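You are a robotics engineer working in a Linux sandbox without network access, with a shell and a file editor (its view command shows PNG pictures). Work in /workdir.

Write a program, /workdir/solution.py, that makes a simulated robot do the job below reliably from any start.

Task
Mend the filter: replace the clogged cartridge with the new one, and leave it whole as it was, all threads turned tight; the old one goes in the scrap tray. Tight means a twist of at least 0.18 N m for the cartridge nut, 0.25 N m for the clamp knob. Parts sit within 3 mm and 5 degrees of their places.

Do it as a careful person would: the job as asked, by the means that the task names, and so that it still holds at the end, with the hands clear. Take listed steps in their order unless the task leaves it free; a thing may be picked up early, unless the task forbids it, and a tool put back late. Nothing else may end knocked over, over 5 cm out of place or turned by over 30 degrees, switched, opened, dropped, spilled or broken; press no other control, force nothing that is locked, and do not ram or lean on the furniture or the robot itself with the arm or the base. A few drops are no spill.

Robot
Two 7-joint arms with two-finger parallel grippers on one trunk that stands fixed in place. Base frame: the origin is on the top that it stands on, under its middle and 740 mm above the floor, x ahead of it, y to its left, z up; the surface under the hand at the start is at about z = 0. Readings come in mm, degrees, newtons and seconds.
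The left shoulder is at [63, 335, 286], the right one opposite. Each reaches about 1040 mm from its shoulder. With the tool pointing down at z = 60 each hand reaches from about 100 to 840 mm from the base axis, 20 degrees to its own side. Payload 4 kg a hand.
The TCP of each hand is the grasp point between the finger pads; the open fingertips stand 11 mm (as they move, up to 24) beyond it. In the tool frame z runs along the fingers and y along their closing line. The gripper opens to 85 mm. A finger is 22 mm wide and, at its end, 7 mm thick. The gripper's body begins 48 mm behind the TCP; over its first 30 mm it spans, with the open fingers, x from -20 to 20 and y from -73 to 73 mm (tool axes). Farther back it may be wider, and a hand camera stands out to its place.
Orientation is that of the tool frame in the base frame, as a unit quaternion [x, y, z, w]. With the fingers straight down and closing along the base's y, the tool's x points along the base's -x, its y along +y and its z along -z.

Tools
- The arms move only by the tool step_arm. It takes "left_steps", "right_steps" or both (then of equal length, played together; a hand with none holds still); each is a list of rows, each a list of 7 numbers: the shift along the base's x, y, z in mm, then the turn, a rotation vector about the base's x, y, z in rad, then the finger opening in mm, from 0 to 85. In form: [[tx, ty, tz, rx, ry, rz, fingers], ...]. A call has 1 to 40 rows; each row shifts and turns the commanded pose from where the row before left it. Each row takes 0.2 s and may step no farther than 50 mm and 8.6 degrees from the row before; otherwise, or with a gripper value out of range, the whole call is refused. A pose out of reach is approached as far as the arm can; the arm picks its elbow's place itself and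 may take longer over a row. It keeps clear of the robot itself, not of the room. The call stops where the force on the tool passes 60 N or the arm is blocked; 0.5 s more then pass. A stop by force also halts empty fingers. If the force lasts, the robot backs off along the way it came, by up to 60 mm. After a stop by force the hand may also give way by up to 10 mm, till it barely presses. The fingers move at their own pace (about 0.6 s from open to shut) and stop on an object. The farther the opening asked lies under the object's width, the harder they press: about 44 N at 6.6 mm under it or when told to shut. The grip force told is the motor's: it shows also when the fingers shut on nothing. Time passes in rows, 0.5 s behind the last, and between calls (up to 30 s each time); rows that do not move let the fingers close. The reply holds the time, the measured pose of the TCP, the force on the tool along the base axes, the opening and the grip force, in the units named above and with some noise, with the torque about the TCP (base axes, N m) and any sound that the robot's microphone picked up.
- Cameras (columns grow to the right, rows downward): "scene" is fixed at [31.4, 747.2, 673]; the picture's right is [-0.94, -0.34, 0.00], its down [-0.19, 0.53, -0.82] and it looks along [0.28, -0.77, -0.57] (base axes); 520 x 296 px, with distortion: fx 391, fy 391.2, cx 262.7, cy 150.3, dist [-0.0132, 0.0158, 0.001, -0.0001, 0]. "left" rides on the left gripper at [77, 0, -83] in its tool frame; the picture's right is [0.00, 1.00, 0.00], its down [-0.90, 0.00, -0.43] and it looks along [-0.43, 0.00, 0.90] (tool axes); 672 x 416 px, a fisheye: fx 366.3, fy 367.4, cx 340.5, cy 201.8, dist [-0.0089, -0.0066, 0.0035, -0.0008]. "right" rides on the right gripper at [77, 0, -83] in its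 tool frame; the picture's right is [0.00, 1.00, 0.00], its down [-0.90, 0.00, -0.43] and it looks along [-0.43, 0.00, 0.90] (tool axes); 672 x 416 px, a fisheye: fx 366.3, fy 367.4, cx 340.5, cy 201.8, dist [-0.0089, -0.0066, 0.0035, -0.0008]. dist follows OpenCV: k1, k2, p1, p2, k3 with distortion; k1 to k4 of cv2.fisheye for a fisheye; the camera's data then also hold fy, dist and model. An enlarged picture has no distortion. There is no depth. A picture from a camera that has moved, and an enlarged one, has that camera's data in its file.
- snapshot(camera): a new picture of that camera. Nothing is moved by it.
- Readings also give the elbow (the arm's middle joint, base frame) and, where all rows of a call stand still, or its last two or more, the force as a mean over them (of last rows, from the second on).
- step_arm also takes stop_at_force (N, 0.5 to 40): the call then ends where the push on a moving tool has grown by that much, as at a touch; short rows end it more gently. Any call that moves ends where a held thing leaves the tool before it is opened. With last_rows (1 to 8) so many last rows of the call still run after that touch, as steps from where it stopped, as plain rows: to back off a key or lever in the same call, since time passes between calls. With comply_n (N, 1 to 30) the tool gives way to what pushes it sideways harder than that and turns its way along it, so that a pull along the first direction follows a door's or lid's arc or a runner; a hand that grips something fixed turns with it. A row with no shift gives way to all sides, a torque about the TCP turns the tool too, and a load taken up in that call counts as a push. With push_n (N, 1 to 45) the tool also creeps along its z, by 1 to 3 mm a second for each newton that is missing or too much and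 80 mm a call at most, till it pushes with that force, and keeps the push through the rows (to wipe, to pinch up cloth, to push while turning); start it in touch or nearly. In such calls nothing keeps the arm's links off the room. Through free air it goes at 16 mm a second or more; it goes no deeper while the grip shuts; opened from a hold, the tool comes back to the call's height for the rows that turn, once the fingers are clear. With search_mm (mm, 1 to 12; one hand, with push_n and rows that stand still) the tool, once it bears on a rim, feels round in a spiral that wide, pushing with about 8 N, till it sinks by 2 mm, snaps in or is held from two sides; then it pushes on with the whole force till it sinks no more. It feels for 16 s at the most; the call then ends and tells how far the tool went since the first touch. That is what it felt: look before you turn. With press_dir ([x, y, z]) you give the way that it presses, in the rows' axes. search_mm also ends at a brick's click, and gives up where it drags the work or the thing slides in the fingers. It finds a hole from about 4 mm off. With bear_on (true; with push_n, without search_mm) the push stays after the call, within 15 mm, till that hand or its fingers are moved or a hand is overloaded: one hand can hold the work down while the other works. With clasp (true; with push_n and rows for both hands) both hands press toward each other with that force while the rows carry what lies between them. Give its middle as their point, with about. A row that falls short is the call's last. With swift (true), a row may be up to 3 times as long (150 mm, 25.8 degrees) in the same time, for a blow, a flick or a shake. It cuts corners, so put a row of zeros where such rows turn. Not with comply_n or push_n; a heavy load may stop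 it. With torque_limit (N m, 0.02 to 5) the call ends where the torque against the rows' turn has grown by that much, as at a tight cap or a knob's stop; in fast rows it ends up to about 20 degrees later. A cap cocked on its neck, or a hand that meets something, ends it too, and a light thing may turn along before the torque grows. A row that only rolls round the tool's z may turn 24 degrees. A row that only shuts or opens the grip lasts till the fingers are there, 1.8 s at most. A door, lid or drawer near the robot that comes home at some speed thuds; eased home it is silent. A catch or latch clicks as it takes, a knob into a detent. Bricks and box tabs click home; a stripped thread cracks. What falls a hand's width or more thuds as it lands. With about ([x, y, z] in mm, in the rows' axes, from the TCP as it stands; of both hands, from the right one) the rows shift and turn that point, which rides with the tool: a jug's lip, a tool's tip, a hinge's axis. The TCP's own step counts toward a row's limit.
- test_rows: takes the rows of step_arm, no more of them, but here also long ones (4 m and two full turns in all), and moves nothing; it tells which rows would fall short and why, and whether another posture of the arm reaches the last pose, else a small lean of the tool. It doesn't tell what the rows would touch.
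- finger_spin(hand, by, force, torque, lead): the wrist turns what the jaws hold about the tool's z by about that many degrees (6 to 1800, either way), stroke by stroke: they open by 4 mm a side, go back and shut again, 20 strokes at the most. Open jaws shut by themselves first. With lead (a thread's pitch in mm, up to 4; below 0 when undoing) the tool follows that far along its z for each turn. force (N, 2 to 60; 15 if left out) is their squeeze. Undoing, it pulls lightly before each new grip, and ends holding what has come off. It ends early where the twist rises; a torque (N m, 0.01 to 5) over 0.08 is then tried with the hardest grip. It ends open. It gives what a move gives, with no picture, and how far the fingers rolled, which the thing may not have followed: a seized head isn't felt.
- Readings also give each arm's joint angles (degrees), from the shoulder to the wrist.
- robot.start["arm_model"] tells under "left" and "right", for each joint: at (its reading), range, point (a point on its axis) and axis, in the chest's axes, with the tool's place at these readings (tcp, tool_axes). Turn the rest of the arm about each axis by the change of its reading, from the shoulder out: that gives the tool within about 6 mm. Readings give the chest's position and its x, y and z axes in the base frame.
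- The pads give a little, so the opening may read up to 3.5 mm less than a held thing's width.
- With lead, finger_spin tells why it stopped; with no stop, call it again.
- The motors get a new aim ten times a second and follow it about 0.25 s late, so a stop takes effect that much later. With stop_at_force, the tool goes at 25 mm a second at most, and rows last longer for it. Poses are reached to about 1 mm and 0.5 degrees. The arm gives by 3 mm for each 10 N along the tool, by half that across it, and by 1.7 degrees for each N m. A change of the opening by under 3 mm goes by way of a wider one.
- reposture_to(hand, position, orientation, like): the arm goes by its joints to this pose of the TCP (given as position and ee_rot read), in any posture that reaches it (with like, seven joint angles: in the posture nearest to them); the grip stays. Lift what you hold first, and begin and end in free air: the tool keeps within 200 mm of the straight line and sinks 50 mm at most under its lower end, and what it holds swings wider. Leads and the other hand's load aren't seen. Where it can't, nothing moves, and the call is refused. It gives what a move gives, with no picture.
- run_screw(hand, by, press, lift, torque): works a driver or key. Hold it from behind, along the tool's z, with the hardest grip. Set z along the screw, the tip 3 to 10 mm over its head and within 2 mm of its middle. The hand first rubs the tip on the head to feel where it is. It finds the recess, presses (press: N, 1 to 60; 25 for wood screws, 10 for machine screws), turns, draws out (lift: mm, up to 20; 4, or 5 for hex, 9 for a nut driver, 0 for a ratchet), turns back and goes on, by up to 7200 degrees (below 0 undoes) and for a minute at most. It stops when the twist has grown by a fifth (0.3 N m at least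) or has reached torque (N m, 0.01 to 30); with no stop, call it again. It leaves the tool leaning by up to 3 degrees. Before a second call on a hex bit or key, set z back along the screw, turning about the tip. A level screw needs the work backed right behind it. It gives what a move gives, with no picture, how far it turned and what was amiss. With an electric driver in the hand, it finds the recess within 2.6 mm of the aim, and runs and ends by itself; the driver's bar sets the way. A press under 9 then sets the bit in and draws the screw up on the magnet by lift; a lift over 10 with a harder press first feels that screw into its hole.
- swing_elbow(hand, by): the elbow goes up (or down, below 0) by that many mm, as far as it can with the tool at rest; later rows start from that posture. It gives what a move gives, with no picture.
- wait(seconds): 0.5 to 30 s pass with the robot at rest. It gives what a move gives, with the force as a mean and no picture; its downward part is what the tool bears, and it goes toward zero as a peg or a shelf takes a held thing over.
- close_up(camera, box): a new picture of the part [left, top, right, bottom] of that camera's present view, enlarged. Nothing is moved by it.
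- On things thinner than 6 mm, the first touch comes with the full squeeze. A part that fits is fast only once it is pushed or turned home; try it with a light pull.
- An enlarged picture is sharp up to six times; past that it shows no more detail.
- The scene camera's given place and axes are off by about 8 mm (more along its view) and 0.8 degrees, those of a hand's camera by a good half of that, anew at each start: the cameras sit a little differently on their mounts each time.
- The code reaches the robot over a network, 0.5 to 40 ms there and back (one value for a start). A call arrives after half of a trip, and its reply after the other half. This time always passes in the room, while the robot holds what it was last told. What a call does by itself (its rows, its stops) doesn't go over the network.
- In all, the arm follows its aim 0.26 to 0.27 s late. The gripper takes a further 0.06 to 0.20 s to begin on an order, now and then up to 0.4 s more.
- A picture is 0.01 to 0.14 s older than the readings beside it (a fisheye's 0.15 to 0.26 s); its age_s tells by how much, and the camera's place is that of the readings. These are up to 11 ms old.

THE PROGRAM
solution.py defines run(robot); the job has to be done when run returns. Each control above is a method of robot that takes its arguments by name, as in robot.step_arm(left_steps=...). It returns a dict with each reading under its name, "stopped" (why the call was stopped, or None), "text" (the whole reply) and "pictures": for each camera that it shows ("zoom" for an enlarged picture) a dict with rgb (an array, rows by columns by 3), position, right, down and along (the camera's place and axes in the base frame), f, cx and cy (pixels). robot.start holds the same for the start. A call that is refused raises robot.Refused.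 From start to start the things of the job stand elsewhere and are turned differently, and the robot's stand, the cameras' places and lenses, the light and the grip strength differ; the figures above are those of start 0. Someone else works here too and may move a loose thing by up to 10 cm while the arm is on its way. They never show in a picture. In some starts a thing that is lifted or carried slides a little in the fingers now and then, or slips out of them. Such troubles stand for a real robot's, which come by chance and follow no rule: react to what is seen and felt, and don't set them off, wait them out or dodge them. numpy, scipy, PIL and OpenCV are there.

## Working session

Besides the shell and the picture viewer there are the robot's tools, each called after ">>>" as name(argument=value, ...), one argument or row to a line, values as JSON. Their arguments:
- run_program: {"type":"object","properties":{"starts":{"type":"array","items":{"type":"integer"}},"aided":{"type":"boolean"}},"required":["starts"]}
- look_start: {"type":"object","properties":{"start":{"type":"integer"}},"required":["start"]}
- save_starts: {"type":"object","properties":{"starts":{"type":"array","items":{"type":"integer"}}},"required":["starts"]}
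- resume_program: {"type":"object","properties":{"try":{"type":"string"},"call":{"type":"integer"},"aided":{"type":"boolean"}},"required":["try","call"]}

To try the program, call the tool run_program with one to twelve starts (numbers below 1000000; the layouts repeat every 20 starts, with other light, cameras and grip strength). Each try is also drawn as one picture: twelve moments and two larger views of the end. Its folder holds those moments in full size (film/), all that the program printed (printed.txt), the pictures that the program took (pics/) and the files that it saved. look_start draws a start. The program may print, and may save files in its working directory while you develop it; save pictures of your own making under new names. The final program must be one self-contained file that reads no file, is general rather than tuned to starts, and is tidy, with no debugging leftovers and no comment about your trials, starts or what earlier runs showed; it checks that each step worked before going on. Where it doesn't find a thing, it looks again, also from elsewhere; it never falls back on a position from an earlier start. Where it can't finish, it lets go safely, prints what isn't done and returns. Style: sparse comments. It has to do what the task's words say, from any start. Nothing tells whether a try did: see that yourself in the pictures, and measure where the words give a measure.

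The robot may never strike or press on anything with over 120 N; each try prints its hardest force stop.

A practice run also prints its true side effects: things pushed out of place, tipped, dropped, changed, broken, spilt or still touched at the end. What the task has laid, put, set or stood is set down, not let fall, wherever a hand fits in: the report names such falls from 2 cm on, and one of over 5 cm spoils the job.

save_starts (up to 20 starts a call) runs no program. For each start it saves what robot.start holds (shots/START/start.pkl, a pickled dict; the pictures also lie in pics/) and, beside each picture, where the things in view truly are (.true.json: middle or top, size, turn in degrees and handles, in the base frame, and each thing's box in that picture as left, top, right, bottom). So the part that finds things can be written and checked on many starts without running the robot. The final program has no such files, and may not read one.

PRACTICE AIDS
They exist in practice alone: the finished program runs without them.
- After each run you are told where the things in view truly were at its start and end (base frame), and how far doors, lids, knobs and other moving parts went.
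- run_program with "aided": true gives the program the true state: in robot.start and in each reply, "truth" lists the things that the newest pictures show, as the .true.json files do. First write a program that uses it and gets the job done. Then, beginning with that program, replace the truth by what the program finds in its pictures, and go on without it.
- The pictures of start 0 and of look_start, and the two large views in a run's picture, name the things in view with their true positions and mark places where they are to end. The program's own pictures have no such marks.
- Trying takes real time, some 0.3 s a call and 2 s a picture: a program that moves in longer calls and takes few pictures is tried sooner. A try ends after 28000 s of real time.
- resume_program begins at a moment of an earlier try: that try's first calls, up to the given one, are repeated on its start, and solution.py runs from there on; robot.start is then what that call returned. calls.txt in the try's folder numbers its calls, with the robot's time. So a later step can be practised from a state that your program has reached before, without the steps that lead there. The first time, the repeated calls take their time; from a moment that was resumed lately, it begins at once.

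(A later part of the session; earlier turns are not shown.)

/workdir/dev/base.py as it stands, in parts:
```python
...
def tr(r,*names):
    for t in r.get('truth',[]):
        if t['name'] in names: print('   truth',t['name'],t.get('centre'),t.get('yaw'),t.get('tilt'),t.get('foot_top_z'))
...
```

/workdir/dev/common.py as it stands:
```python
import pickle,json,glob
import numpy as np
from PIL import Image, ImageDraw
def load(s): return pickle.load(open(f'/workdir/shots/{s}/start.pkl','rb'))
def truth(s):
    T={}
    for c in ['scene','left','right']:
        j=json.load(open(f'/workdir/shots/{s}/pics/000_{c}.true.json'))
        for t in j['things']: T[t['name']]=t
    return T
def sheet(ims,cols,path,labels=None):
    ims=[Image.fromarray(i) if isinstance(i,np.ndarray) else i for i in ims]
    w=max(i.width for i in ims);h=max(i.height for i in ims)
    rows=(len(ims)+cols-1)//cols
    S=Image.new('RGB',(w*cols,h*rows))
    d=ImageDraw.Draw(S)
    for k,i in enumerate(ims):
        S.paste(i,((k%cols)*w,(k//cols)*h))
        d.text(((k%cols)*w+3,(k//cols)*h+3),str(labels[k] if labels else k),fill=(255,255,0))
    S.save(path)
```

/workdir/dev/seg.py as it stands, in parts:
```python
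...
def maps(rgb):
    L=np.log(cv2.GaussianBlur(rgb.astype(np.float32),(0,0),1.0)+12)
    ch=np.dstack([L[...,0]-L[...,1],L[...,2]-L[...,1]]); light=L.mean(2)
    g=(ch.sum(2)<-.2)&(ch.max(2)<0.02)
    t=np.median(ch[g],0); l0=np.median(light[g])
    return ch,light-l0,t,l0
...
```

View /workdir/view/a.png

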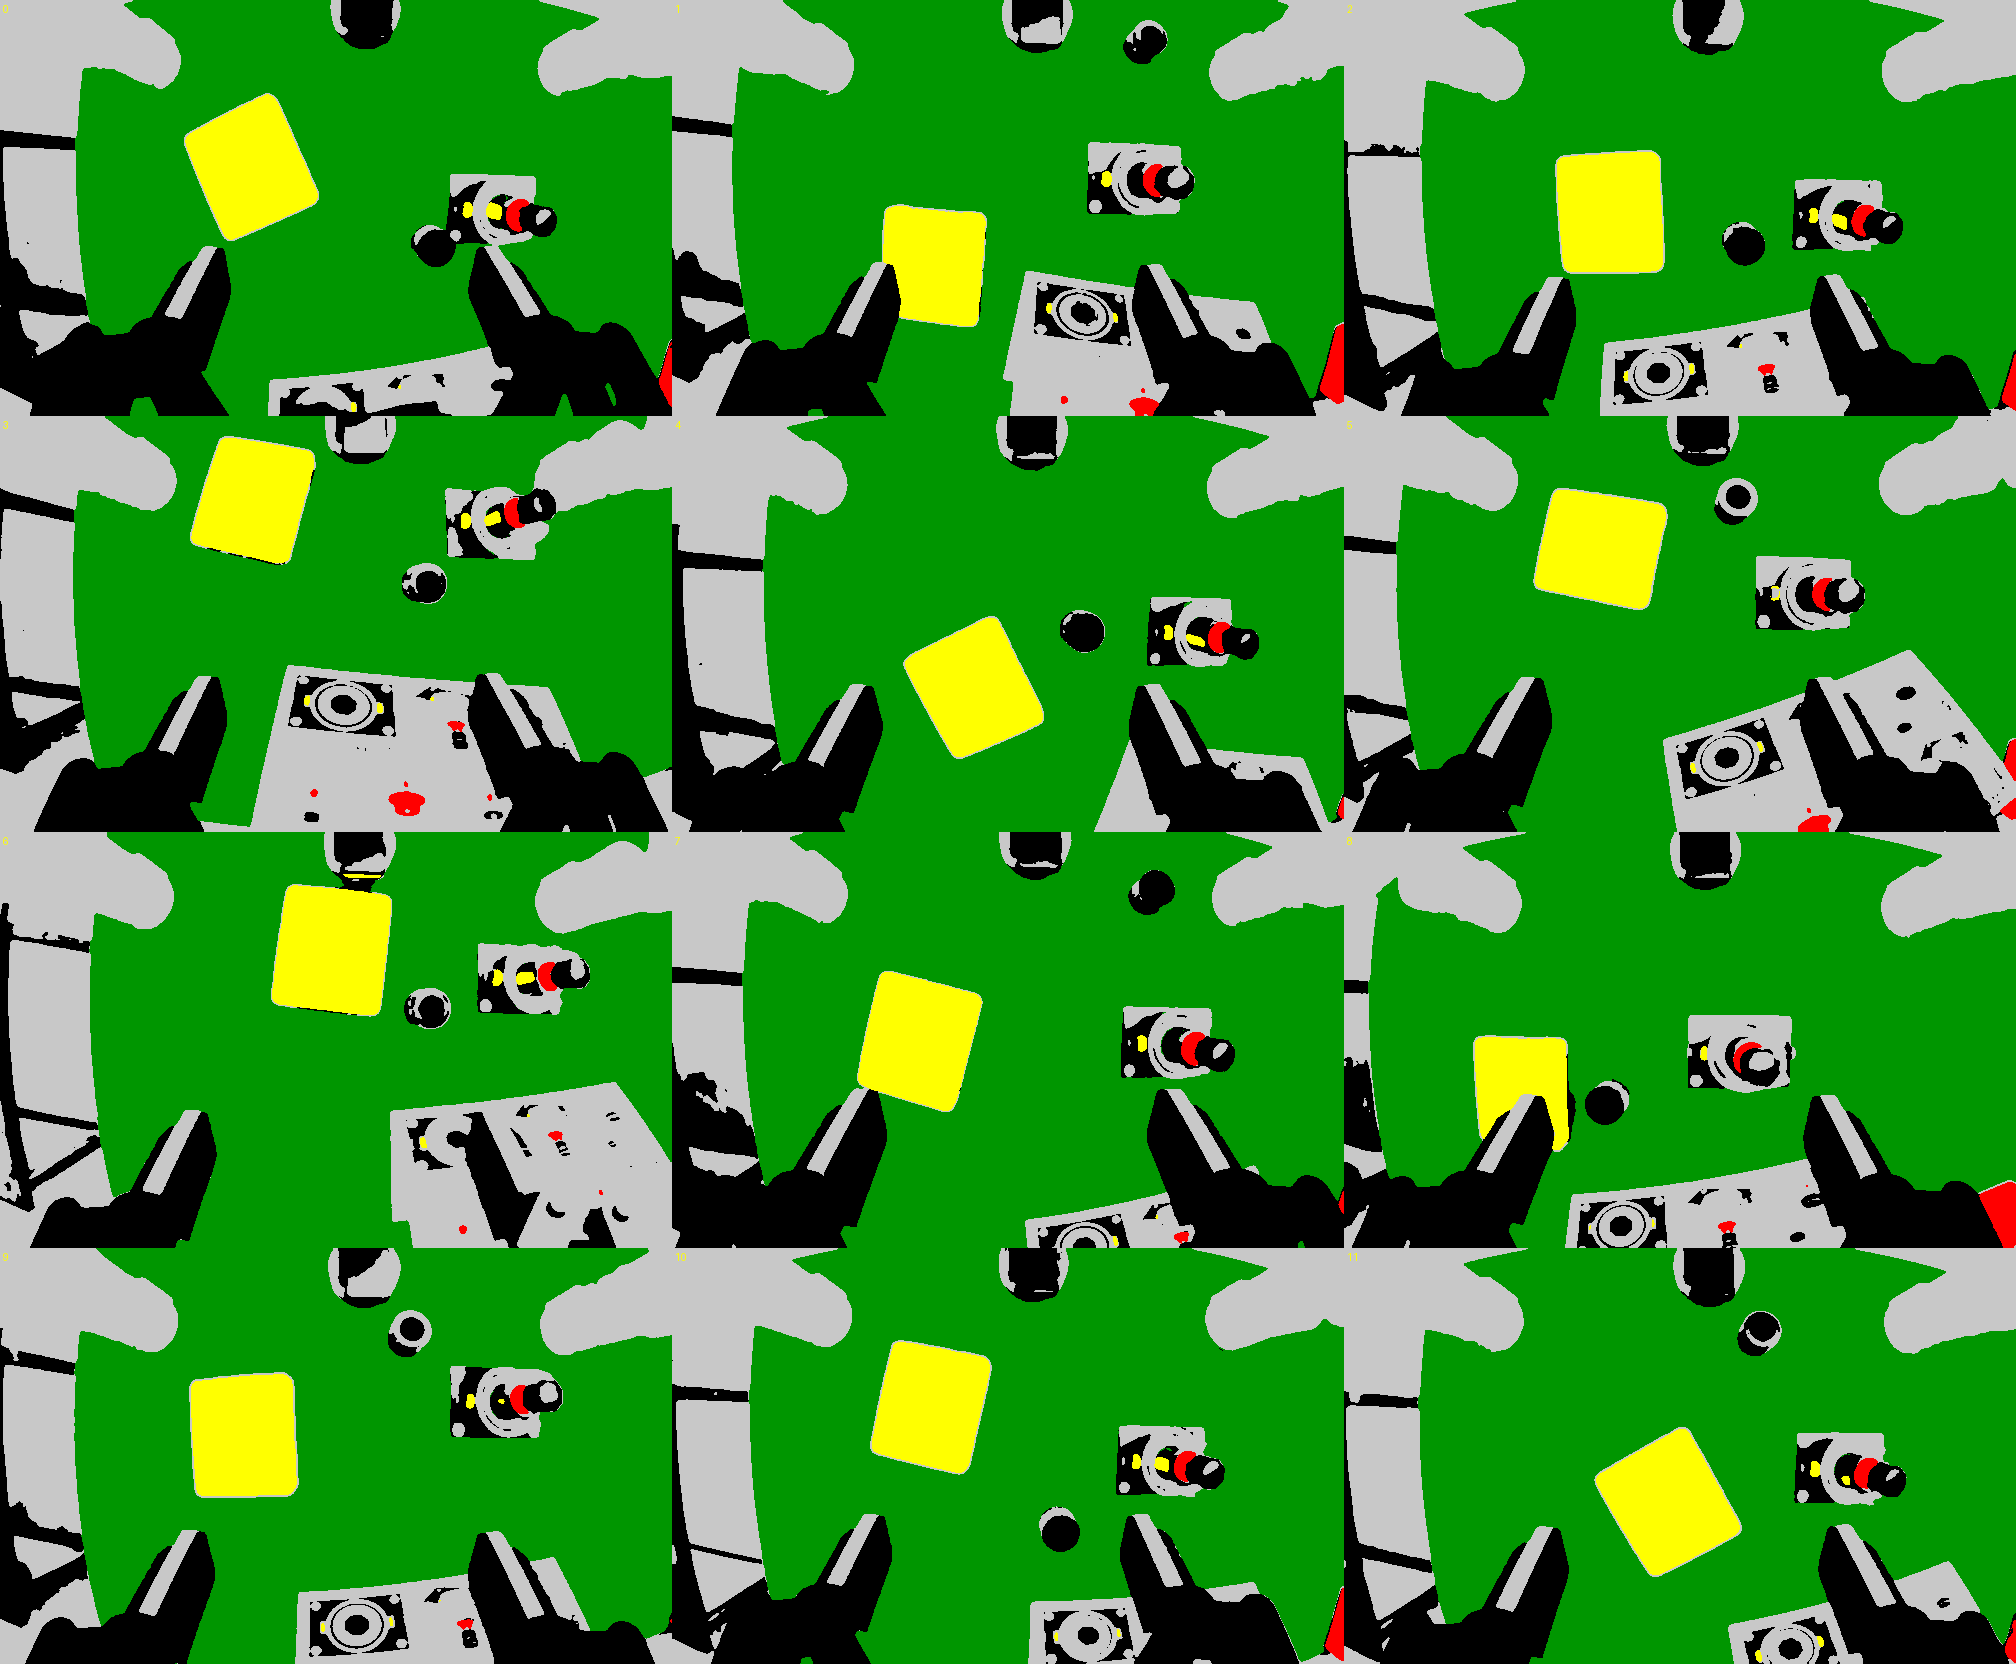

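```bash
mkdir -p /workdir/src; cd /workdir; cat > src/a_head.py <<'E'
"""Mends the filter with the right arm, guided by that hand's camera and by touch."""
from dataclasses import dataclass

import cv2
import numpy as np
from scipy.ndimage import map_coordinates
from scipy.optimize import least_squares
from scipy.spatial.transform import Rotation as Rot

UP = np.array([0.0, 0.0, 1.0])
FINGERS_DOWN = Rot.from_quat([0, 1, 0, 0])
ROD_TOP = 143
FILTER_TOP = 158


@dataclass(frozen=True)
class Shape:
    """A round thing, in mm from the middle of its foot."""
    solids: tuple       # opaque cylinders: radius, from height, to height
    rings: tuple = ()   # sharp circles: radius, height, channel, +1 if stronger inside
    radius: float = 0
    height: float = 0
    width: float = 0    # where the fingers hold it
    grip: float = 0     # height of the TCP when they do
    seat: float = 0     # height of its foot on the filter
    pitch: float = 0
    twist: float = 0    # N m to tighten it with


FILTER = Shape(((27, 34, 89), (21, 89, 92), (15, 92, 107), (18, 120, 143), (20, 143, 158)),
               ((48, 43, 'light', 1), (43, 43, 'light', -1), (35.5, 35, 'light', 1), (21.1, 92, 'red', 1)),
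               radius=50, height=FILTER_TOP)
KNOB = Shape(((8, 0, 7), (19.5, 7, 22)), (), 20, 22, 39.5, 25, 136, 1.25, 0.45)
COVER = Shape(((18, 86, 102),), (), 40, 102, 36, 110, 34)
NUT = Shape(((21, 0, 3), (15, 3, 18)), (), 21, 18, 29.5, 29.5, 89, 1.75, 0.35)
CARTRIDGE = Shape(((27, 0, 55),), (), 27, 55, 54, 65, 34)


class Trouble(Exception):
    """A step did not work."""


class Slipped(Trouble):
    """The held part has left the fingers."""


def attitude(yaw, tilt=0.0):
    """Fingers down with the camera looking along yaw, then swung by tilt that way."""
    return Rot.from_euler('ZY', [yaw, -tilt], degrees=True) * FINGERS_DOWN


def heading(angle):
    return np.array([np.cos(np.radians(angle)), np.sin(np.radians(angle)), 0.0])


def wrap(angle):
    return (angle + 180) % 360 - 180


def at(xy, z):
    return np.array([xy[0], xy[1], z], float)


def gap(a, b):
    return float(np.hypot(a[0] - b[0], a[1] - b[1]))


def finger_reach(opening):
    """How far the fingertips stand beyond the TCP."""
    return np.interp(opening, [0, 30, 38, 54, 70, 85], [24, 23.5, 22.6, 20, 16.5, 11])
E
cat > src/b_hand.py <<'E'


class Hand:
    """The right hand: what it was told, what it reads, and its basic moves."""

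    def __init__(self, robot):
        self.robot = robot
        self.yaw, self.wrist = 0.0, robot.start['right_joint angles'][-1]
        self.opening = 85.0
        self.held = None
        self.read(robot.start)
        self.resync()

    def read(self, reply):
        self.pos = np.array(reply['right_position'], float)
        self.rot = Rot.from_quat(reply['right_ee_rot'])
        self.width = reply['right_gripper_width']
        self.force = np.array(reply.get('right_mean force', reply['right_contact_force']), float)
        self.torque = reply['right_torque'][2]
        wrist = reply['right_joint angles'][-1]
        expected = self.yaw + wrist - self.wrist
        closing = self.rot.apply([0, 1, 0])
        self.yaw = expected + wrap(np.degrees(np.arctan2(-closing[0], closing[1])) - expected)
        self.wrist = wrist

    def resync(self):
        self.aim, self.aim_rot, self.aim_yaw = self.pos.copy(), self.rot, self.yaw
        fingers = self.rot.apply(UP)
        self.aim_tilt = np.degrees(np.arctan2(fingers @ heading(self.yaw), -fingers[2]))

    def rows(self, path, step=45, turn=8):
        """Rows from the commanded pose through a path of (position, yaw, tilt)."""
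        rows, rot = [], self.aim_rot
        last = np.r_[self.aim, self.aim_yaw, self.aim_tilt]
        for pos, yaw, tilt in path:
            way = np.r_[pos, yaw, tilt] - last
            count = int(np.ceil(max(1, np.linalg.norm(way[:3]) / step, np.hypot(*way[3:]) / turn)))
            for k in range(1, count + 1):
                new = attitude(*(last + way * k / count)[3:])
                rows.append([float(v) for v in (*way[:3] / count, *(new * rot.inv()).as_rotvec(), self.opening)])
                rot = new
            last = last + way
        return rows

    def play(self, rows, **options):
        """Runs rows; True if all of them ran."""
        for first in range(0, len(rows), 40):
            reply = self.robot.step_arm(right_steps=rows[first:first + 40], **options)
            self.read(reply)
            cut = bool(reply['stopped']) or 'out of reach' in reply['text']
            if cut:
                self.resync()
            if self.held and (self.width < self.held.width - 8 or 'left the tool' in reply['text']):
                self.resync()
                self.held = None
                raise Slipped('a part slipped out of the fingers')
            if cut:
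                return False
        return True

    def attempt(self, pos=None, yaw=None, tilt=None, step=45, turn=8, rest=0, **options):
        pos = self.aim if pos is None else np.array(pos, float)
        yaw = self.aim_yaw if yaw is None else yaw
        tilt = self.aim_tilt if tilt is None else tilt
        rows = self.rows([(pos, yaw, tilt)], step, turn) + [[0.0] * 6 + [float(self.opening)]] * rest
        self.aim, self.aim_rot, self.aim_yaw, self.aim_tilt = pos.copy(), attitude(yaw, tilt), yaw, tilt
        return self.play(rows, **options)

    def go(self, pos=None, yaw=None, tilt=None, **options):
        if not self.attempt(pos, yaw, tilt, **options):
            raise Trouble('the arm was stopped on its way')

    def settle(self, pos, yaw=None, tilt=0.0, within=0.45):
        """Goes to a pose and takes out what is left of the sideways error."""
        self.go(pos, yaw, tilt, rest=1)
        for _ in range(4):
            error = (pos - self.pos) * [1, 1, 0]
            if np.linalg.norm(error) < within:
                break
            self.go(self.aim + 0.7 * error, rest=1)

    def rise(self, z):
        if self.aim[2] < z - 0.5:
            self.go(at(self.aim, z), step=30)

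    def feel_down(self, z, force=4.0, step=4):
        """Sinks to z or to the first touch; True at a touch."""
        return not self.attempt(at(self.aim, z), step=step, stop_at_force=force)

    def roll(self, yaw, rise=0.0, **options):
        return self.attempt(self.aim + rise * UP, yaw, 0.0, turn=23.5, **options)

    def fingers(self, opening):
        self.opening = float(np.clip(opening, 0, 85))
        self.play([[0.0] * 6 + [self.opening]])

    def pause(self):
        self.read(self.robot.wait(seconds=0.5))

    def first_short(self, path, turn=15):
        """Index of the first test row along a path that would fall short, or None."""
        text = self.robot.test_rows(right_steps=self.rows(path, 1000, turn))['text']
        if 'would fall short' not in text:
            return None
        return int(re.search(r'rows? (\d+)', text.split('would fall short')[1]).group(1)) - 1
E
sed -i 's/^from dataclasses import dataclass/import re\nfrom dataclasses import dataclass/' src/a_head.py
grep -h "test_rows" runs/010_start5/printed.txt runs/010_start9/printed.txt runs/010_start2/printed.txt | cut -c1-900; grep -h "stop\|reach" runs/00[678]_start0/printed.txt | sed 's/.*j7//' | cut -c1-260 | sort | uniq | head -20
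```

```text
10 test_rows every row is in reach
11 test_rows right hand would fall short: row 5, 6, 7, 8, 9, 10, 11, 12, 13, 14, 15, 16 (row 5: the arm would meet the other arm; short by 0.0 mm and 18.0 degrees; another posture of the arm reaches the last pose)
21 test_rows right hand would fall short: row 7, 8, 9, 10, 11, 12, 13 (row 7: joint 6, 7 at its end (1 is at the shoulder); short by 1.0 mm and 12.0 degrees; another posture of the arm reaches the last pose)
22 test_rows every row is in reach
10 test_rows right hand would fall short: row 1, 2, 9 (row 1: the arm would meet the other arm; short by 49.0 mm and 0.0 degrees; another posture of the arm reaches the last pose)
11 test_rows right hand would fall short: row 1, 2, 3, 4, 5, 6, 7, 8, 9, 10, 11, 12, 13, 14, 15, 16, 17 (row 1: the arm would meet the other arm; short by 49.0 mm and 0.0 degrees; another posture of the arm reaches the last pose)
21 test_rows right hand would fall short: row 5, 6, 7, 8, 9, 10, 11, 12, 13 (row 5: joint 7 at its end (1 is at the shoulder); short by 0.0 mm and 17.0 degrees; another posture of the arm reaches the last pose)
22 test_rows every row is in reach
10 test_rows every row is in reach
11 test_rows right hand would fall short: row 23, 24, 25 (row 23: the arm would meet the robot's body; short by 0.0 mm and 5.0 degrees; another posture of the arm reaches the last pose)
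21 test_rows every row is in reach
22 test_rows every row is in reach
 -91.8 ['right roll: [100.0, -320.0]', 'stopped in row 14 (right hand): the torque grew by the amount asked; the commanded pose is now the measured one']
 102.5 ['right roll: [360.0, -100.0]', "stopped in row 4 (right hand): the force on the tool changed by as much as was asked; the commanded pose now lies on the row's line, as far along as the tool got"]
 81.4 stop None ["right joints allow a turn about the tool's z of: [320.0, -100.0]"]
 81.8 stop None ["right joints allow a turn about the tool's z of: [320.0, -100.0]"]
 82.2 stop None ["right joints allow a turn about the tool's z of: [320.0, -100.0]"]
 82.4 ['right roll: [320.0, -100.0]', "stopped in row 7 (right hand): the force on the tool changed by as much as was asked; the commanded pose now lies on the row's line, as far along as the tool got"]
 85.0 stop None ["right joints allow a turn about the tool's z of: [310.0, -100.0]"]
 85.3 ['right roll: [350.0, -100.0]', "stopped in row 4 (right hand): the force on the tool changed by as much as was asked; the commanded pose now lies on the row's line, as far along as the tool got"]
 85.5 stop stopped in row 6 (right hand): the force on the tool changed by as much as was asked; the commanded pose now lies on the row's line, as far along as the tool got ["right joints allow a turn about the tool's z of: [350.0, -100.0]", "stopped in row 6 
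 86.7 ['right roll: [320.0, -100.0]', "stopped in row 7 (right hand): the force on the tool changed by as much as was asked; the commanded pose now lies on the row's line, as far along as the tool got"]
 88.3 ['right roll: [320.0, -100.0]', "stopped in row 5 (right hand): the force on the tool changed by as much as was asked; the commanded pose now lies on the row's line, as far along as the tool got"]
 88.3 stop None ["right joints allow a turn about the tool's z of: [290.0, -90.0]"]
 92.4 ['right roll: [360.0, -90.0]', "stopped in row 4 (right hand): the force on the tool changed by as much as was asked; the commanded pose now lies on the row's line, as far along as the tool got"]
 93.8 ['right roll: [330.0, -90.0]', "stopped in row 4 (right hand): the force on the tool changed by as much as was asked; the commanded pose now lies on the row's line, as far along as the tool got"]
 96.6 stop stopped in row 4 (right hand): the force on the tool changed by as much as was asked; the commanded pose now lies on the row's line, as far along as the tool got ["right joints allow a turn about the tool's z of: [290.0, -80.0]", "stopped in row 4 (
11 test_rows right hand would fall short: row 1 (row 1: joint 4 at its end (1 is at the shoulder); short by 32.0 mm and 0.0 degrees; no clear posture reaches the last pose from here; it does with the tool turned by [30.0, 0.0, 0.0] degrees about the base axes)
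12 test_rows right hand would fall short: row 1 (row 1: joint 4 at its end (1 is at the shoulder); short by 40.0 mm and 0.0 degrees; no clear posture reaches the last pose from here; it does with the tool turned by [30.0, 0.0, 0.0] degrees about the base axes)
13 test_rows every row is in reach
```

```bash
cd /workdir; python - <<'E'
import re
s=open('src/b_hand.py').read()
old=s[s.index("    def play(self"):s.index("    def go(self")]
new='''    def play(self, rows, **options):
        """Runs rows; True if all of them ran."""
        for first in range(0, len(rows), 40):
            reply = self.robot.step_arm(right_steps=rows[first:first + 40], **options)
            self.read(reply)
            cut = bool(reply['stopped']) or 'out of reach' in reply['text']
            if cut and "on the row's line" in reply['text']:
                way = np.array(rows[0][:3]) / (np.linalg.norm(rows[0][:3]) + 1e-9)
                self.aim = self.aim + way * (way @ (self.pos - self.aim))
            elif cut:
                self.resync()
            if self.held and (self.width < self.held.width - 8 or 'left the tool' in reply['text']):
                self.resync()
                self.held = None
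                raise Slipped('a part slipped out of the fingers')
            if cut:
                return False
        return True

    def attempt(self, pos=None, yaw=None, tilt=None, step=45, turn=8, rest=0, **options):
        pos = self.aim if pos is None else np.array(pos, float)
        yaw = self.aim_yaw if yaw is None else yaw
        tilt = self.aim_tilt if tilt is None else tilt
        rows = self.rows([(pos, yaw, tilt)], step, turn) + [[0.0] * 6 + [float(self.opening)]] * rest
        self.aim, self.aim_rot, self.aim_yaw, self.aim_tilt = pos.copy(), attitude(yaw, tilt), yaw, tilt
        return self.play(rows, **options)

'''
s=s.replace(old,new)
old=s[s.index("    def first_short"):]
new='''    def short_rows(self, path, turn=15):
        """For each test row along a path, whether it would fall short."""
        rows = self.rows(path, 1000, turn)
        found = re.search(r'fall short: rows? ([\\d, ]+)', self.robot.test_rows(right_steps=rows)['text'])
        short = np.zeros(len(rows), bool)
        if found:
            short[[int(k) - 1 for k in re.findall(r'\\d+', found.group(1))]] = True
        return short

    def reaches(self, path):
        return not self.short_rows(path, 30).any()
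'''
s=s.replace(old,new)
open('src/b_hand.py','w').write(s)
E
cat > src/c_view.py <<'E'


class Camera:
    """The hand's camera: its mount as given, and a correction found from pictures."""

    def __init__(self, hand):
        self.hand = hand
        self.lens = hand.robot.start['pictures']['right']
        back = hand.rot.inv()
        self.place = back.apply(self.lens['position'] - hand.pos)
        self.axes = back.apply([self.lens[k] for k in ('right', 'down', 'along')])
        self.fix = np.zeros(6)

    def mount(self):
        turn = Rot.from_rotvec(np.radians(self.fix[:3])).as_matrix()
        return self.place + self.fix[3:] @ self.axes, turn @ self.axes

    def wide(self):
        self.hand.pause()
        return View(self, self.hand.robot.snapshot(camera='right')['pictures']['right'])

    def close(self, point, radius):
        """An enlarged picture of a ball around a point."""
        self.hand.pause()
        whole = View(self, self.lens)
        size = np.array(self.lens['rgb'].shape[1::-1])
        half = min(whole.focal[0] * radius / np.linalg.norm(point - whole.eye), size[1] / 2)
        middle = np.clip(whole.project(point), half, size - half)
        box = [int(v) for v in (*(middle - half), *(middle + half))]
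        return View(self, self.hand.robot.close_up(camera='right', box=box)['pictures']['zoom'])


class View:
    """One picture, with the pose of the hand that took it."""

    def __init__(self, camera, picture):
        self.camera = camera
        self.pos, self.rot, self.opening = camera.hand.pos, camera.hand.rot, camera.hand.width
        self.focal = np.array([picture['f'], picture.get('fy', picture['f'])])
        self.middle = np.array([picture['cx'], picture['cy']])
        self.fisheye = picture['dist'] if picture.get('model') == 'fisheye' else None
        self.rgb = cv2.GaussianBlur(picture['rgb'].astype(np.float32), (0, 0), 1.0)
        self.size = np.array(self.rgb.shape[1::-1])
        self.refresh()
        log = np.log(self.rgb + 12)
        light, tint = log.mean(2), log[..., [0, 2]] - log[..., [1]]
        green = (tint.sum(2) < -0.2) & (tint.max(2) < 0.02)
        green = green if green.mean() > 0.02 else np.ones_like(green)
        light = light - np.median(light[green])
        table = (np.linalg.norm(tint - np.median(tint[green], 0), axis=2) < 0.13) & (light > -0.6)
        self.maps = dict(light=light, red=tint[..., 0], table=table, dark=light < -0.45,
                         nut=(tint[..., 0] > 0.3) & (tint[..., 1] > -0.25),
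                         tray=(tint[..., 0] > 0.05) & (tint[..., 1] < -0.35))

    def refresh(self):
        place, axes = self.camera.mount()
        self.eye, self.axes = self.pos + self.rot.apply(place), self.rot.apply(axes)

    def project(self, points):
        p = (points - self.eye) @ self.axes.T
        if self.fisheye is None:
            return p[..., :2] / p[..., 2:] * self.focal + self.middle
        off = np.hypot(p[..., 0], p[..., 1]) + 1e-9
        angle = np.arctan2(off, p[..., 2])
        bent = angle * np.polyval([*self.fisheye[::-1], 1], angle ** 2)
        return p[..., :2] * (bent / off)[..., None] * self.focal + self.middle

    def on_level(self, pixels, z):
        """Where the rays through these pixels meet a level."""
        m = (np.asarray(pixels, float) - self.middle) / self.focal
        if self.fisheye is not None:
            bent = np.linalg.norm(m, axis=-1, keepdims=True) + 1e-9
            angle = bent / np.polyval([*self.fisheye[::-1], 1], bent ** 2)
            m = m / bent * np.tan(np.minimum(angle, 1.5))
        rays = np.concatenate([m, np.ones_like(m[..., :1])], -1) @ self.axes
        return self.eye + rays * (z - self.eye[2]) / np.minimum(rays[..., 2:], -1e-3)

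    def inside(self, pixels):
        return ((pixels > 1) & (pixels < self.size - 2)).all(-1)

    def shows(self, name, points):
        """The named mask at these points; False outside the picture."""
        pixels = self.project(points)
        u, v = np.moveaxis(np.clip(np.rint(pixels), 0, self.size - 1).astype(int), -1, 0)
        return self.maps[name][v, u] & self.inside(pixels)

    def behind_fingers(self, points):
        """Whether the line of sight to these points also meets a finger."""
        back = self.rot.inv()
        eye = back.apply(self.eye - self.pos)
        rays = back.apply(points - self.eye)
        hit = np.zeros(len(points), bool)
        for x in (-12, 0, 12):
            p = eye + rays * (x - eye[0]) / np.minimum(rays[:, :1], -1e-6)
            side = np.abs(p[:, 1]) - self.opening / 2
            hit |= (p[:, 2] < finger_reach(self.opening) + 2) & (side > -2) & (side < 16 + np.maximum(-p[:, 2], 0))
        return hit


def circle(radius, z, count=24):
    angles = np.arange(count) * 2 * np.pi / count
    return np.c_[radius * np.cos(angles), radius * np.sin(angles), np.full(count, float(z))]


def meets(points, eye, solids, grow=0.0, beyond=False):
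    """Whether the sight line to each point (or on past it) passes through a coaxial cylinder."""
    way = eye - points
    way[:, 2] += 1e-9
    nearest = -(points[:, :2] * way[:, :2]).sum(1) / (way[:, :2] ** 2).sum(1)
    hit = np.zeros(len(points), bool)
    for radius, low, high in solids:
        ends = np.clip(np.sort((np.array([low, high]) - points[:, 2:]) / way[:, 2:]), -9 if beyond else 0, 1)
        t = np.clip(nearest, ends[:, 0], ends[:, 1])[:, None]
        hit |= (np.hypot(*(points + way * t)[:, :2].T) < radius + grow) & (ends[:, 1] > ends[:, 0] + 1e-3)
    return hit


def ring_points(shape, eye):
    """Visible points of a shape's sharp circles: kind of edge, points, and the same a little outward."""
    for radius, z, channel, sign in shape.rings:
        points, outer = circle(radius, z, 96), circle(radius + 0.5, z, 96)
        seen = ~meets(points, eye, [s for s in shape.solids if s[2] > z + 1], 2)
        yield (channel, sign), points[seen], outer[seen]


def find_edges(view, kind, points, outer, span):
    """Looks for an edge within span mm across each point: the points with one, their pixels and normals."""
    pixels = view.project(points)
    normals = view.project(outer) - pixels
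    normals /= np.linalg.norm(normals, axis=1, keepdims=True)
    reach = max(2.0, span * view.focal[0] / np.linalg.norm(points[0] - view.eye))
    steps = np.arange(-reach - 1, reach + 1.01, 0.5)
    line = pixels[:, None] + normals[:, None] * steps[:, None]
    channel, sign = kind
    values = map_coordinates(view.maps[channel], [line[..., 1], line[..., 0]], order=1, mode='nearest')
    slope = sign * (values[:, :-2] - values[:, 2:])
    best = np.clip(slope.argmax(1), 1, slope.shape[1] - 2)
    before, peak, after = (slope[np.arange(len(best)), best + k] for k in (-1, 0, 1))
    good = (peak > 0.04) & (peak >= before) & (peak >= after) & view.inside(line).all(1)
    offset = steps[best + 1] + 0.25 * (before - after) / np.minimum(before - 2 * peak + after, -1e-6)
    return points[good], (pixels + normals * offset[:, None])[good], normals[good]


def filter_edges(view, xy):
    base = at(xy, 0)
    for kind, points, outer in ring_points(FILTER, view.eye - base):
        free = ~view.behind_fingers(points + base)
        if free.any():
            yield kind, points[free] + base, outer[free] + base


def best_shift(view, edges, span):
    """The shift in pixels, up to span mm, that lays these edges best on the picture's."""
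    votes, reach, slopes = 0.0, None, {}
    for (channel, sign), points, outer in edges:
        scale = view.focal[0] / np.linalg.norm(points[0] - view.eye)
        reach = reach or int(span * scale)
        if channel not in slopes:
            smooth = cv2.GaussianBlur(view.maps[channel], (0, 0), 2.5)
            slopes[channel] = [np.pad(g, reach) for g in np.gradient(smooth)[::-1]]
        pixels = view.project(points)
        normals = view.project(outer) - pixels
        normals *= -sign / np.linalg.norm(normals, axis=1, keepdims=True)
        keep = view.inside(pixels)
        for (u, v), normal in zip(np.rint(pixels[keep]).astype(int), normals[keep]):
            window = np.s_[v:v + 2 * reach + 1, u:u + 2 * reach + 1]
            votes += np.clip(slopes[channel][0][window] * normal[0] + slopes[channel][1][window] * normal[1], -0.04, 0.04)
    if np.ndim(votes) == 0:
        return np.zeros(2)
    return np.array(np.unravel_index(np.argmax(votes), votes.shape))[::-1] - reach


def fit_filter(camera, views, xy, span):
    """Fits the filter's axis and the camera's correction together; also gives the share of edges met."""
    spread = np.array([0.5, 0.5, 0.5, 4, 4, 4])

    def solve(start, misses):
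        def cost(x):
            camera.fix = x[2:]
            for view in views:
                view.refresh()
            return np.r_[misses(x[:2]), x[2:] / spread]
        result = least_squares(cost, start, loss='cauchy')
        cost(result.x)
        return result.x, result.fun[:-6]

    for view in views:
        view.refresh()
    marks = [view.project(at(xy, 55)) + best_shift(view, filter_edges(view, xy), span) for view in views]
    x, _ = solve(np.r_[xy, camera.fix],
                 lambda c: np.concatenate([(v.project(at(c, 55)) - m) / 10 for v, m in zip(views, marks)]))
    for span in (3, 2, 1.2, 0.8):
        base = at(x[:2], 0)
        sought = [(view, edge) for view in views for edge in filter_edges(view, base)]
        found = [(view, *find_edges(view, *edge, span)) for view, edge in sought]
        x, misses = solve(x, lambda c: np.concatenate(
            [((v.project(p - base + at(c, 0)) - u) * n).sum(1) / 2 for v, p, u, n in found]))
    return x[:2], (np.abs(misses) < 1).sum() / sum(len(edge[1]) for _, edge in sought)
E
cat > src/d_scene.py <<'E'


def grid(x_range, y_range, step):
    x, y = np.meshgrid(np.arange(*x_range, step), np.arange(*y_range, step), indexing='ij')
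    return np.c_[x.ravel(), y.ravel(), np.zeros(x.size)]


def disc(radius, z):
    return np.r_[circle(radius, z, 12), circle(radius / 2, z, 6)]


def share(view, name, places, points):
    return view.shows(name, places[:, None] + points).mean(1)


def spot_filter(views):
    """Rough places of the filter, best first: a red nut over a plate with bare table around it."""
    found = []
    for view in views:
        count, _, stats, middles = cv2.connectedComponentsWithStats(view.maps['nut'].astype(np.uint8))
        for k in range(1, count):
            rough = view.on_level(middles[k], 92)
            area = stats[k, 4] * (np.linalg.norm(rough - view.eye) / view.focal[0]) ** 2
            if 100 < area < 2500:
                places = at(rough, 0) + grid((-30, 31), (-30, 31), 3)
                score = sum(filter_score(v, places) for v in views) / len(views)
                found.append((score.max(), places[score.argmax(), :2]))
    return [xy for score, xy in sorted(found, key=lambda f: -f[0]) if score > 0.25]


def filter_score(view, places):
    covered = 1 - share(view, 'table', places, np.r_[circle(47, 10), circle(18, FILTER_TOP), circle(19, 92)])
    alone = share(view, 'table', places, circle(95, 0))
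    snug = share(view, 'table', places, circle(62, 5)) + share(view, 'table', places, circle(27, FILTER_TOP))
    red = share(view, 'nut', places, circle(18, 92)) - share(view, 'nut', places, circle(25, 92))
    return covered ** 4 * alone * (0.4 + red + 0.1 * snug)


def spot_tray(views):
    """Middle, axes and half sizes of the yellow tray, from a view that shows the whole of it."""
    best, least = None, 45
    for view in views:
        mask = view.maps['tray'].astype(np.uint8)
        outlines = [c[:, 0] for c in cv2.findContours(mask, cv2.RETR_EXTERNAL, cv2.CHAIN_APPROX_NONE)[0] if len(c) > 100]
        if outlines:
            points = view.on_level(max(outlines, key=len), 36)[:, :2]
            middle, size, angle = cv2.minAreaRect(points.astype(np.float32))
            misfit = np.abs(np.sort(size) - [140, 160]).sum()
            if misfit < least:
                least = misfit
                best = np.array(middle), np.array([heading(angle)[:2], heading(angle + 90)[:2]]), np.array(size) / 2
    return best


class Scene:
    """Where things are, and how much room they leave the hand."""
    LEVELS = np.arange(0, 300, 20)

    def __init__(self):
        self.cells = grid((-100, 760), (-560, 561), 10)
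        self.open = np.zeros((len(self.cells), len(self.LEVELS)), bool)
        self.filter = None
        self.tray = None
        self.loose = {}

    def carve(self, view):
        """Space through which the table is seen is empty."""
        self.open |= view.shows('table', self.cells[:, None] + self.LEVELS[:, None] * UP)

    def in_tray(self, points, margin=0.0):
        middle, axes, half = self.tray
        return (np.abs((points[..., :2] - middle) @ axes.T) < half + margin).all(-1)

    def obstacles(self, skip=()):
        """Points on top of everything that stands on the table."""
        heights = 20.0 * np.cumprod(~self.open, 1).sum(1)

        def near(xy, radius):
            return np.hypot(*(self.cells[:, :2] - xy[:2]).T) < radius
        heights[near(self.filter, 100)] = np.minimum(heights[near(self.filter, 100)], 40)
        heights[self.in_tray(self.cells, 20)] = np.minimum(heights[self.in_tray(self.cells, 20)], 40)
        tops = [self.cells[heights > 0] + heights[heights > 0, None] * UP]
        if 'filter' not in skip:
            tops.append(at(self.filter, 0) + np.r_[disc(42, 125), disc(21, FILTER_TOP)])
        tops += [at(xy, 0) + disc(shape.radius, shape.height)
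                 for name, (shape, xy) in self.loose.items() if name not in skip]
        return np.concatenate(tops)

    def forget(self, xy, radius):
        self.open[np.hypot(*(self.cells[:, :2] - xy[:2]).T) < radius] = True


def hand_balls(opening):
    """Balls in the tool's frame that wrap the hand and its camera."""
    side, tip = opening / 2, finger_reach(opening)
    half = [(0, side + 3, tip - 9, 10), (0, side + 6, -10, 13), (0, side + 16, -35, 17), (0, 53, -63, 22), (0, 20, -63, 22)]
    whole = [(0, 0, -115, 48), (45, 0, -100, 25), (77, 0, -95, 30)]
    return np.array(half + [(x, -y, z, r) for x, y, z, r in half] + whole, float)


def clearance(tops, pos, rots, opening):
    """Room between the hand at a place and the obstacles, for each of some orientations."""
    tops = tops[np.hypot(*(tops[:, :2] - pos[:2]).T) < 230]
    if not len(tops):
        return np.full(len(rots), 100.0)
    balls = hand_balls(opening)
    way = np.array([pos + rot.apply(balls[:, :3]) for rot in rots])[:, :, None] - tops
    way[..., 2] = np.maximum(way[..., 2], 0)
    return np.minimum((np.linalg.norm(way, axis=3).min(2) - balls[:, 3]).min(1), 100)
E
cat > dev/t_survey.py <<'E'
import sys,time; sys.path.insert(0,'/workdir/dev')
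from common import *
for f in ('a_head','b_hand','c_view','d_scene'): exec(open(f'/workdir/src/{f}.py').read())
class Fake: pass
def fakecam(s):
    r=Fake(); r.start=load(s%20); h=Hand(r); return h,Camera(h)
def mkview(h,cam,d,w=85):
    h.pos=np.array(d['p'],float); h.rot=Rot.from_quat(d['q']); h.width=d.get('w',w); return View(cam,d['pic'])
if __name__=='__main__':
  for s in [1,2,3,5,7,8,9,11,12,16,17,19]:
    D=pickle.load(open(f'runs/010_start{s}/data.pkl','rb')); h,cam=fakecam(s)
    V=[mkview(h,cam,d) for d in D[:2]]
    T={t['name']:t for d in D[:2] for t in d['truth']}
    t0=time.time(); F=spot_filter(V); tr=spot_tray(V); t1=time.time()
    c=np.array(T['filter cover']['centre'][:2])
    C=[mkview(h,cam,d) for d in D[3:6]]
    xy,q=fit_filter(cam,C[:1],F[0],20); xy2,q2=fit_filter(cam,C,xy,10)
    print(s,[np.round(f-c) for f in F],np.round(tr[0]-T['scrap tray']['centre'][:2]),np.round(tr[2]*2),np.round(xy-c,1),round(q,2),np.round(xy2-c,1),round(q2,2),np.round(cam.fix,1),'%.1f %.1f'%(t1-t0,time.time()-t1))
E
python dev/t_survey.py
```

```text
1 [array([-8.,  1.]), array([-6.,  2.])] [-14.   4.] [163. 145.] [-6.1  4.9] 1.0 [0.3 1.2] 0.73 [-0.2  0.  -0.  -4.4  5.7 -4.2] 0.3 1.4
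2 [array([-1., -2.])] [-9.  7.] [142. 163.] [0.1 1.6] 1.0 [-0.5  0.4] 0.73 [-0.1  0.8 -0.3 -0.4 -0.3 -8.1] 0.3 1.4
3 [array([-4.,  0.]), array([-4., -1.])] [-1.  6.] [162. 145.] [3.4 2.3] 1.0 [-0.   0.6] 0.72 [-0.7  0.3  0.  -2.3 -2.9 -4. ] 0.2 1.2Traceback (most recent call last):
  File "/workdir/dev/t_survey.py", line 18, in <module>
    print(s,[np.round(f-c) for f in F],np.round(tr[0]-T['scrap tray']['centre'][:2]),np.round(tr[2]*2),np.round(xy-c,1),round(q,2),np.round(xy2-c,1),round(q2,2),np.round(cam.fix,1),'%.1f %.1f'%(t1-t0,time.time()-t1))
                                                      ~^^^^^^^^^^^^^^
KeyError: 'scrap tray'
```

```bash
cd /workdir; sed -i "s/T={t\['name'\]:t for d in D\[:2\] for t in d\['truth'\]}/T=truth(s); T.update({t['name']:t for d in D for t in d['truth']})/; s/T\['scrap tray'\]\['centre'\]\[:2\]/T.get('scrap tray',{'centre':[0,0]})['centre'][:2]/" dev/t_survey.py; python dev/t_survey.py
```

```text
1 [array([-8.,  1.]), array([-6.,  2.])] [-14.   4.] [163. 145.] [-6.1  4.9] 1.0 [0.3 1.2] 0.73 [-0.2  0.  -0.  -4.4  5.7 -4.2] 0.3 1.2
2 [array([-1., -2.])] [-9.  7.] [142. 163.] [0.1 1.6] 1.0 [-0.5  0.4] 0.73 [-0.1  0.8 -0.3 -0.4 -0.3 -8.1] 0.3 2.3
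3 [array([-4.,  0.]), array([-4., -1.])] [-1.  6.] [162. 145.] [3.4 2.3] 1.0 [-0.   0.6] 0.72 [-0.7  0.3  0.  -2.3 -2.9 -4. ] 0.3 1.6
5 [array([-11.,  -1.]), array([-12.,  -1.])] [-10.   1.] [148. 164.] [-2.3  3.3] 1.0 [-0.9  1.2] 1.0 [-0.2  0.1 -0.  -2.5  2.  -1.9] 0.3 0.9
7 [array([-3., -4.]), array([-3., -6.])] [-1. -2.] [165. 146.] [-2.2 -1.6] 1.0 [-0.4  0. ] 0.98 [-0.1 -0.1  0.   1.6  0.7  2.7] 0.2 1.0
8 [array([-6., -5.])] [-7. -6.] [167. 143.] [-4.6 -1.1] 1.0 [-0.2  0.6] 0.98 [-0.3 -0.4  0.1  1.   2.9  2.6] 0.3 0.9
9 [array([-1., -1.]), array([-2., -3.])] [-4. -3.] [146. 168.] [-0.8 -0.4] 1.0 [6.7 1. ] 1.0 [-0.7 -0.1 -0.   1.2  5.6  7.2] 0.4 1.0
11 [array([-6.,  2.]), array([-8.,  0.])] [-7. -3.] [149. 168.] [-7.   1.1] 1.0 [-6.3  4.1] 0.4 [ 0.  -0.  -0.   3.  -0.3  6.4] 0.5 1.5
12 [array([-2., -3.]), array([ 0., -1.])] [-0. -0.] [153. 164.] [-3.8 -3.2] 1.0 [-0.1 -0.2] 0.97 [-0.5  0.1  0.   3.2  2.4  2.6] 0.3 0.9
16 [array([5., 2.]), array([7., 1.])] [ 5. -0.] [164. 148.] [ 0.8 -0.7] 1.0 [-0.2  0.8] 0.78 [-0.5  0.1  0.9 -0.2 -2.8  6.6] 0.2 1.0
17 [array([-1., -3.]), array([-2., -4.])] [-2. -0.] [143. 160.] [ 1.2 -3.1] 1.0 [-0.1  0.6] 0.98 [-0.4 -2.8  6.3 -6.3 -0.3 -8.2] 0.2 1.1
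19 [array([2., 3.]), array([1., 2.])] [3. 4.] [165. 145.] [-1.1  2.4] 1.0 [-0.   0.5] 0.98 [-0.7  0.4 -0.4 -1.4 -0.5  4.7] 0.2 1.0
```

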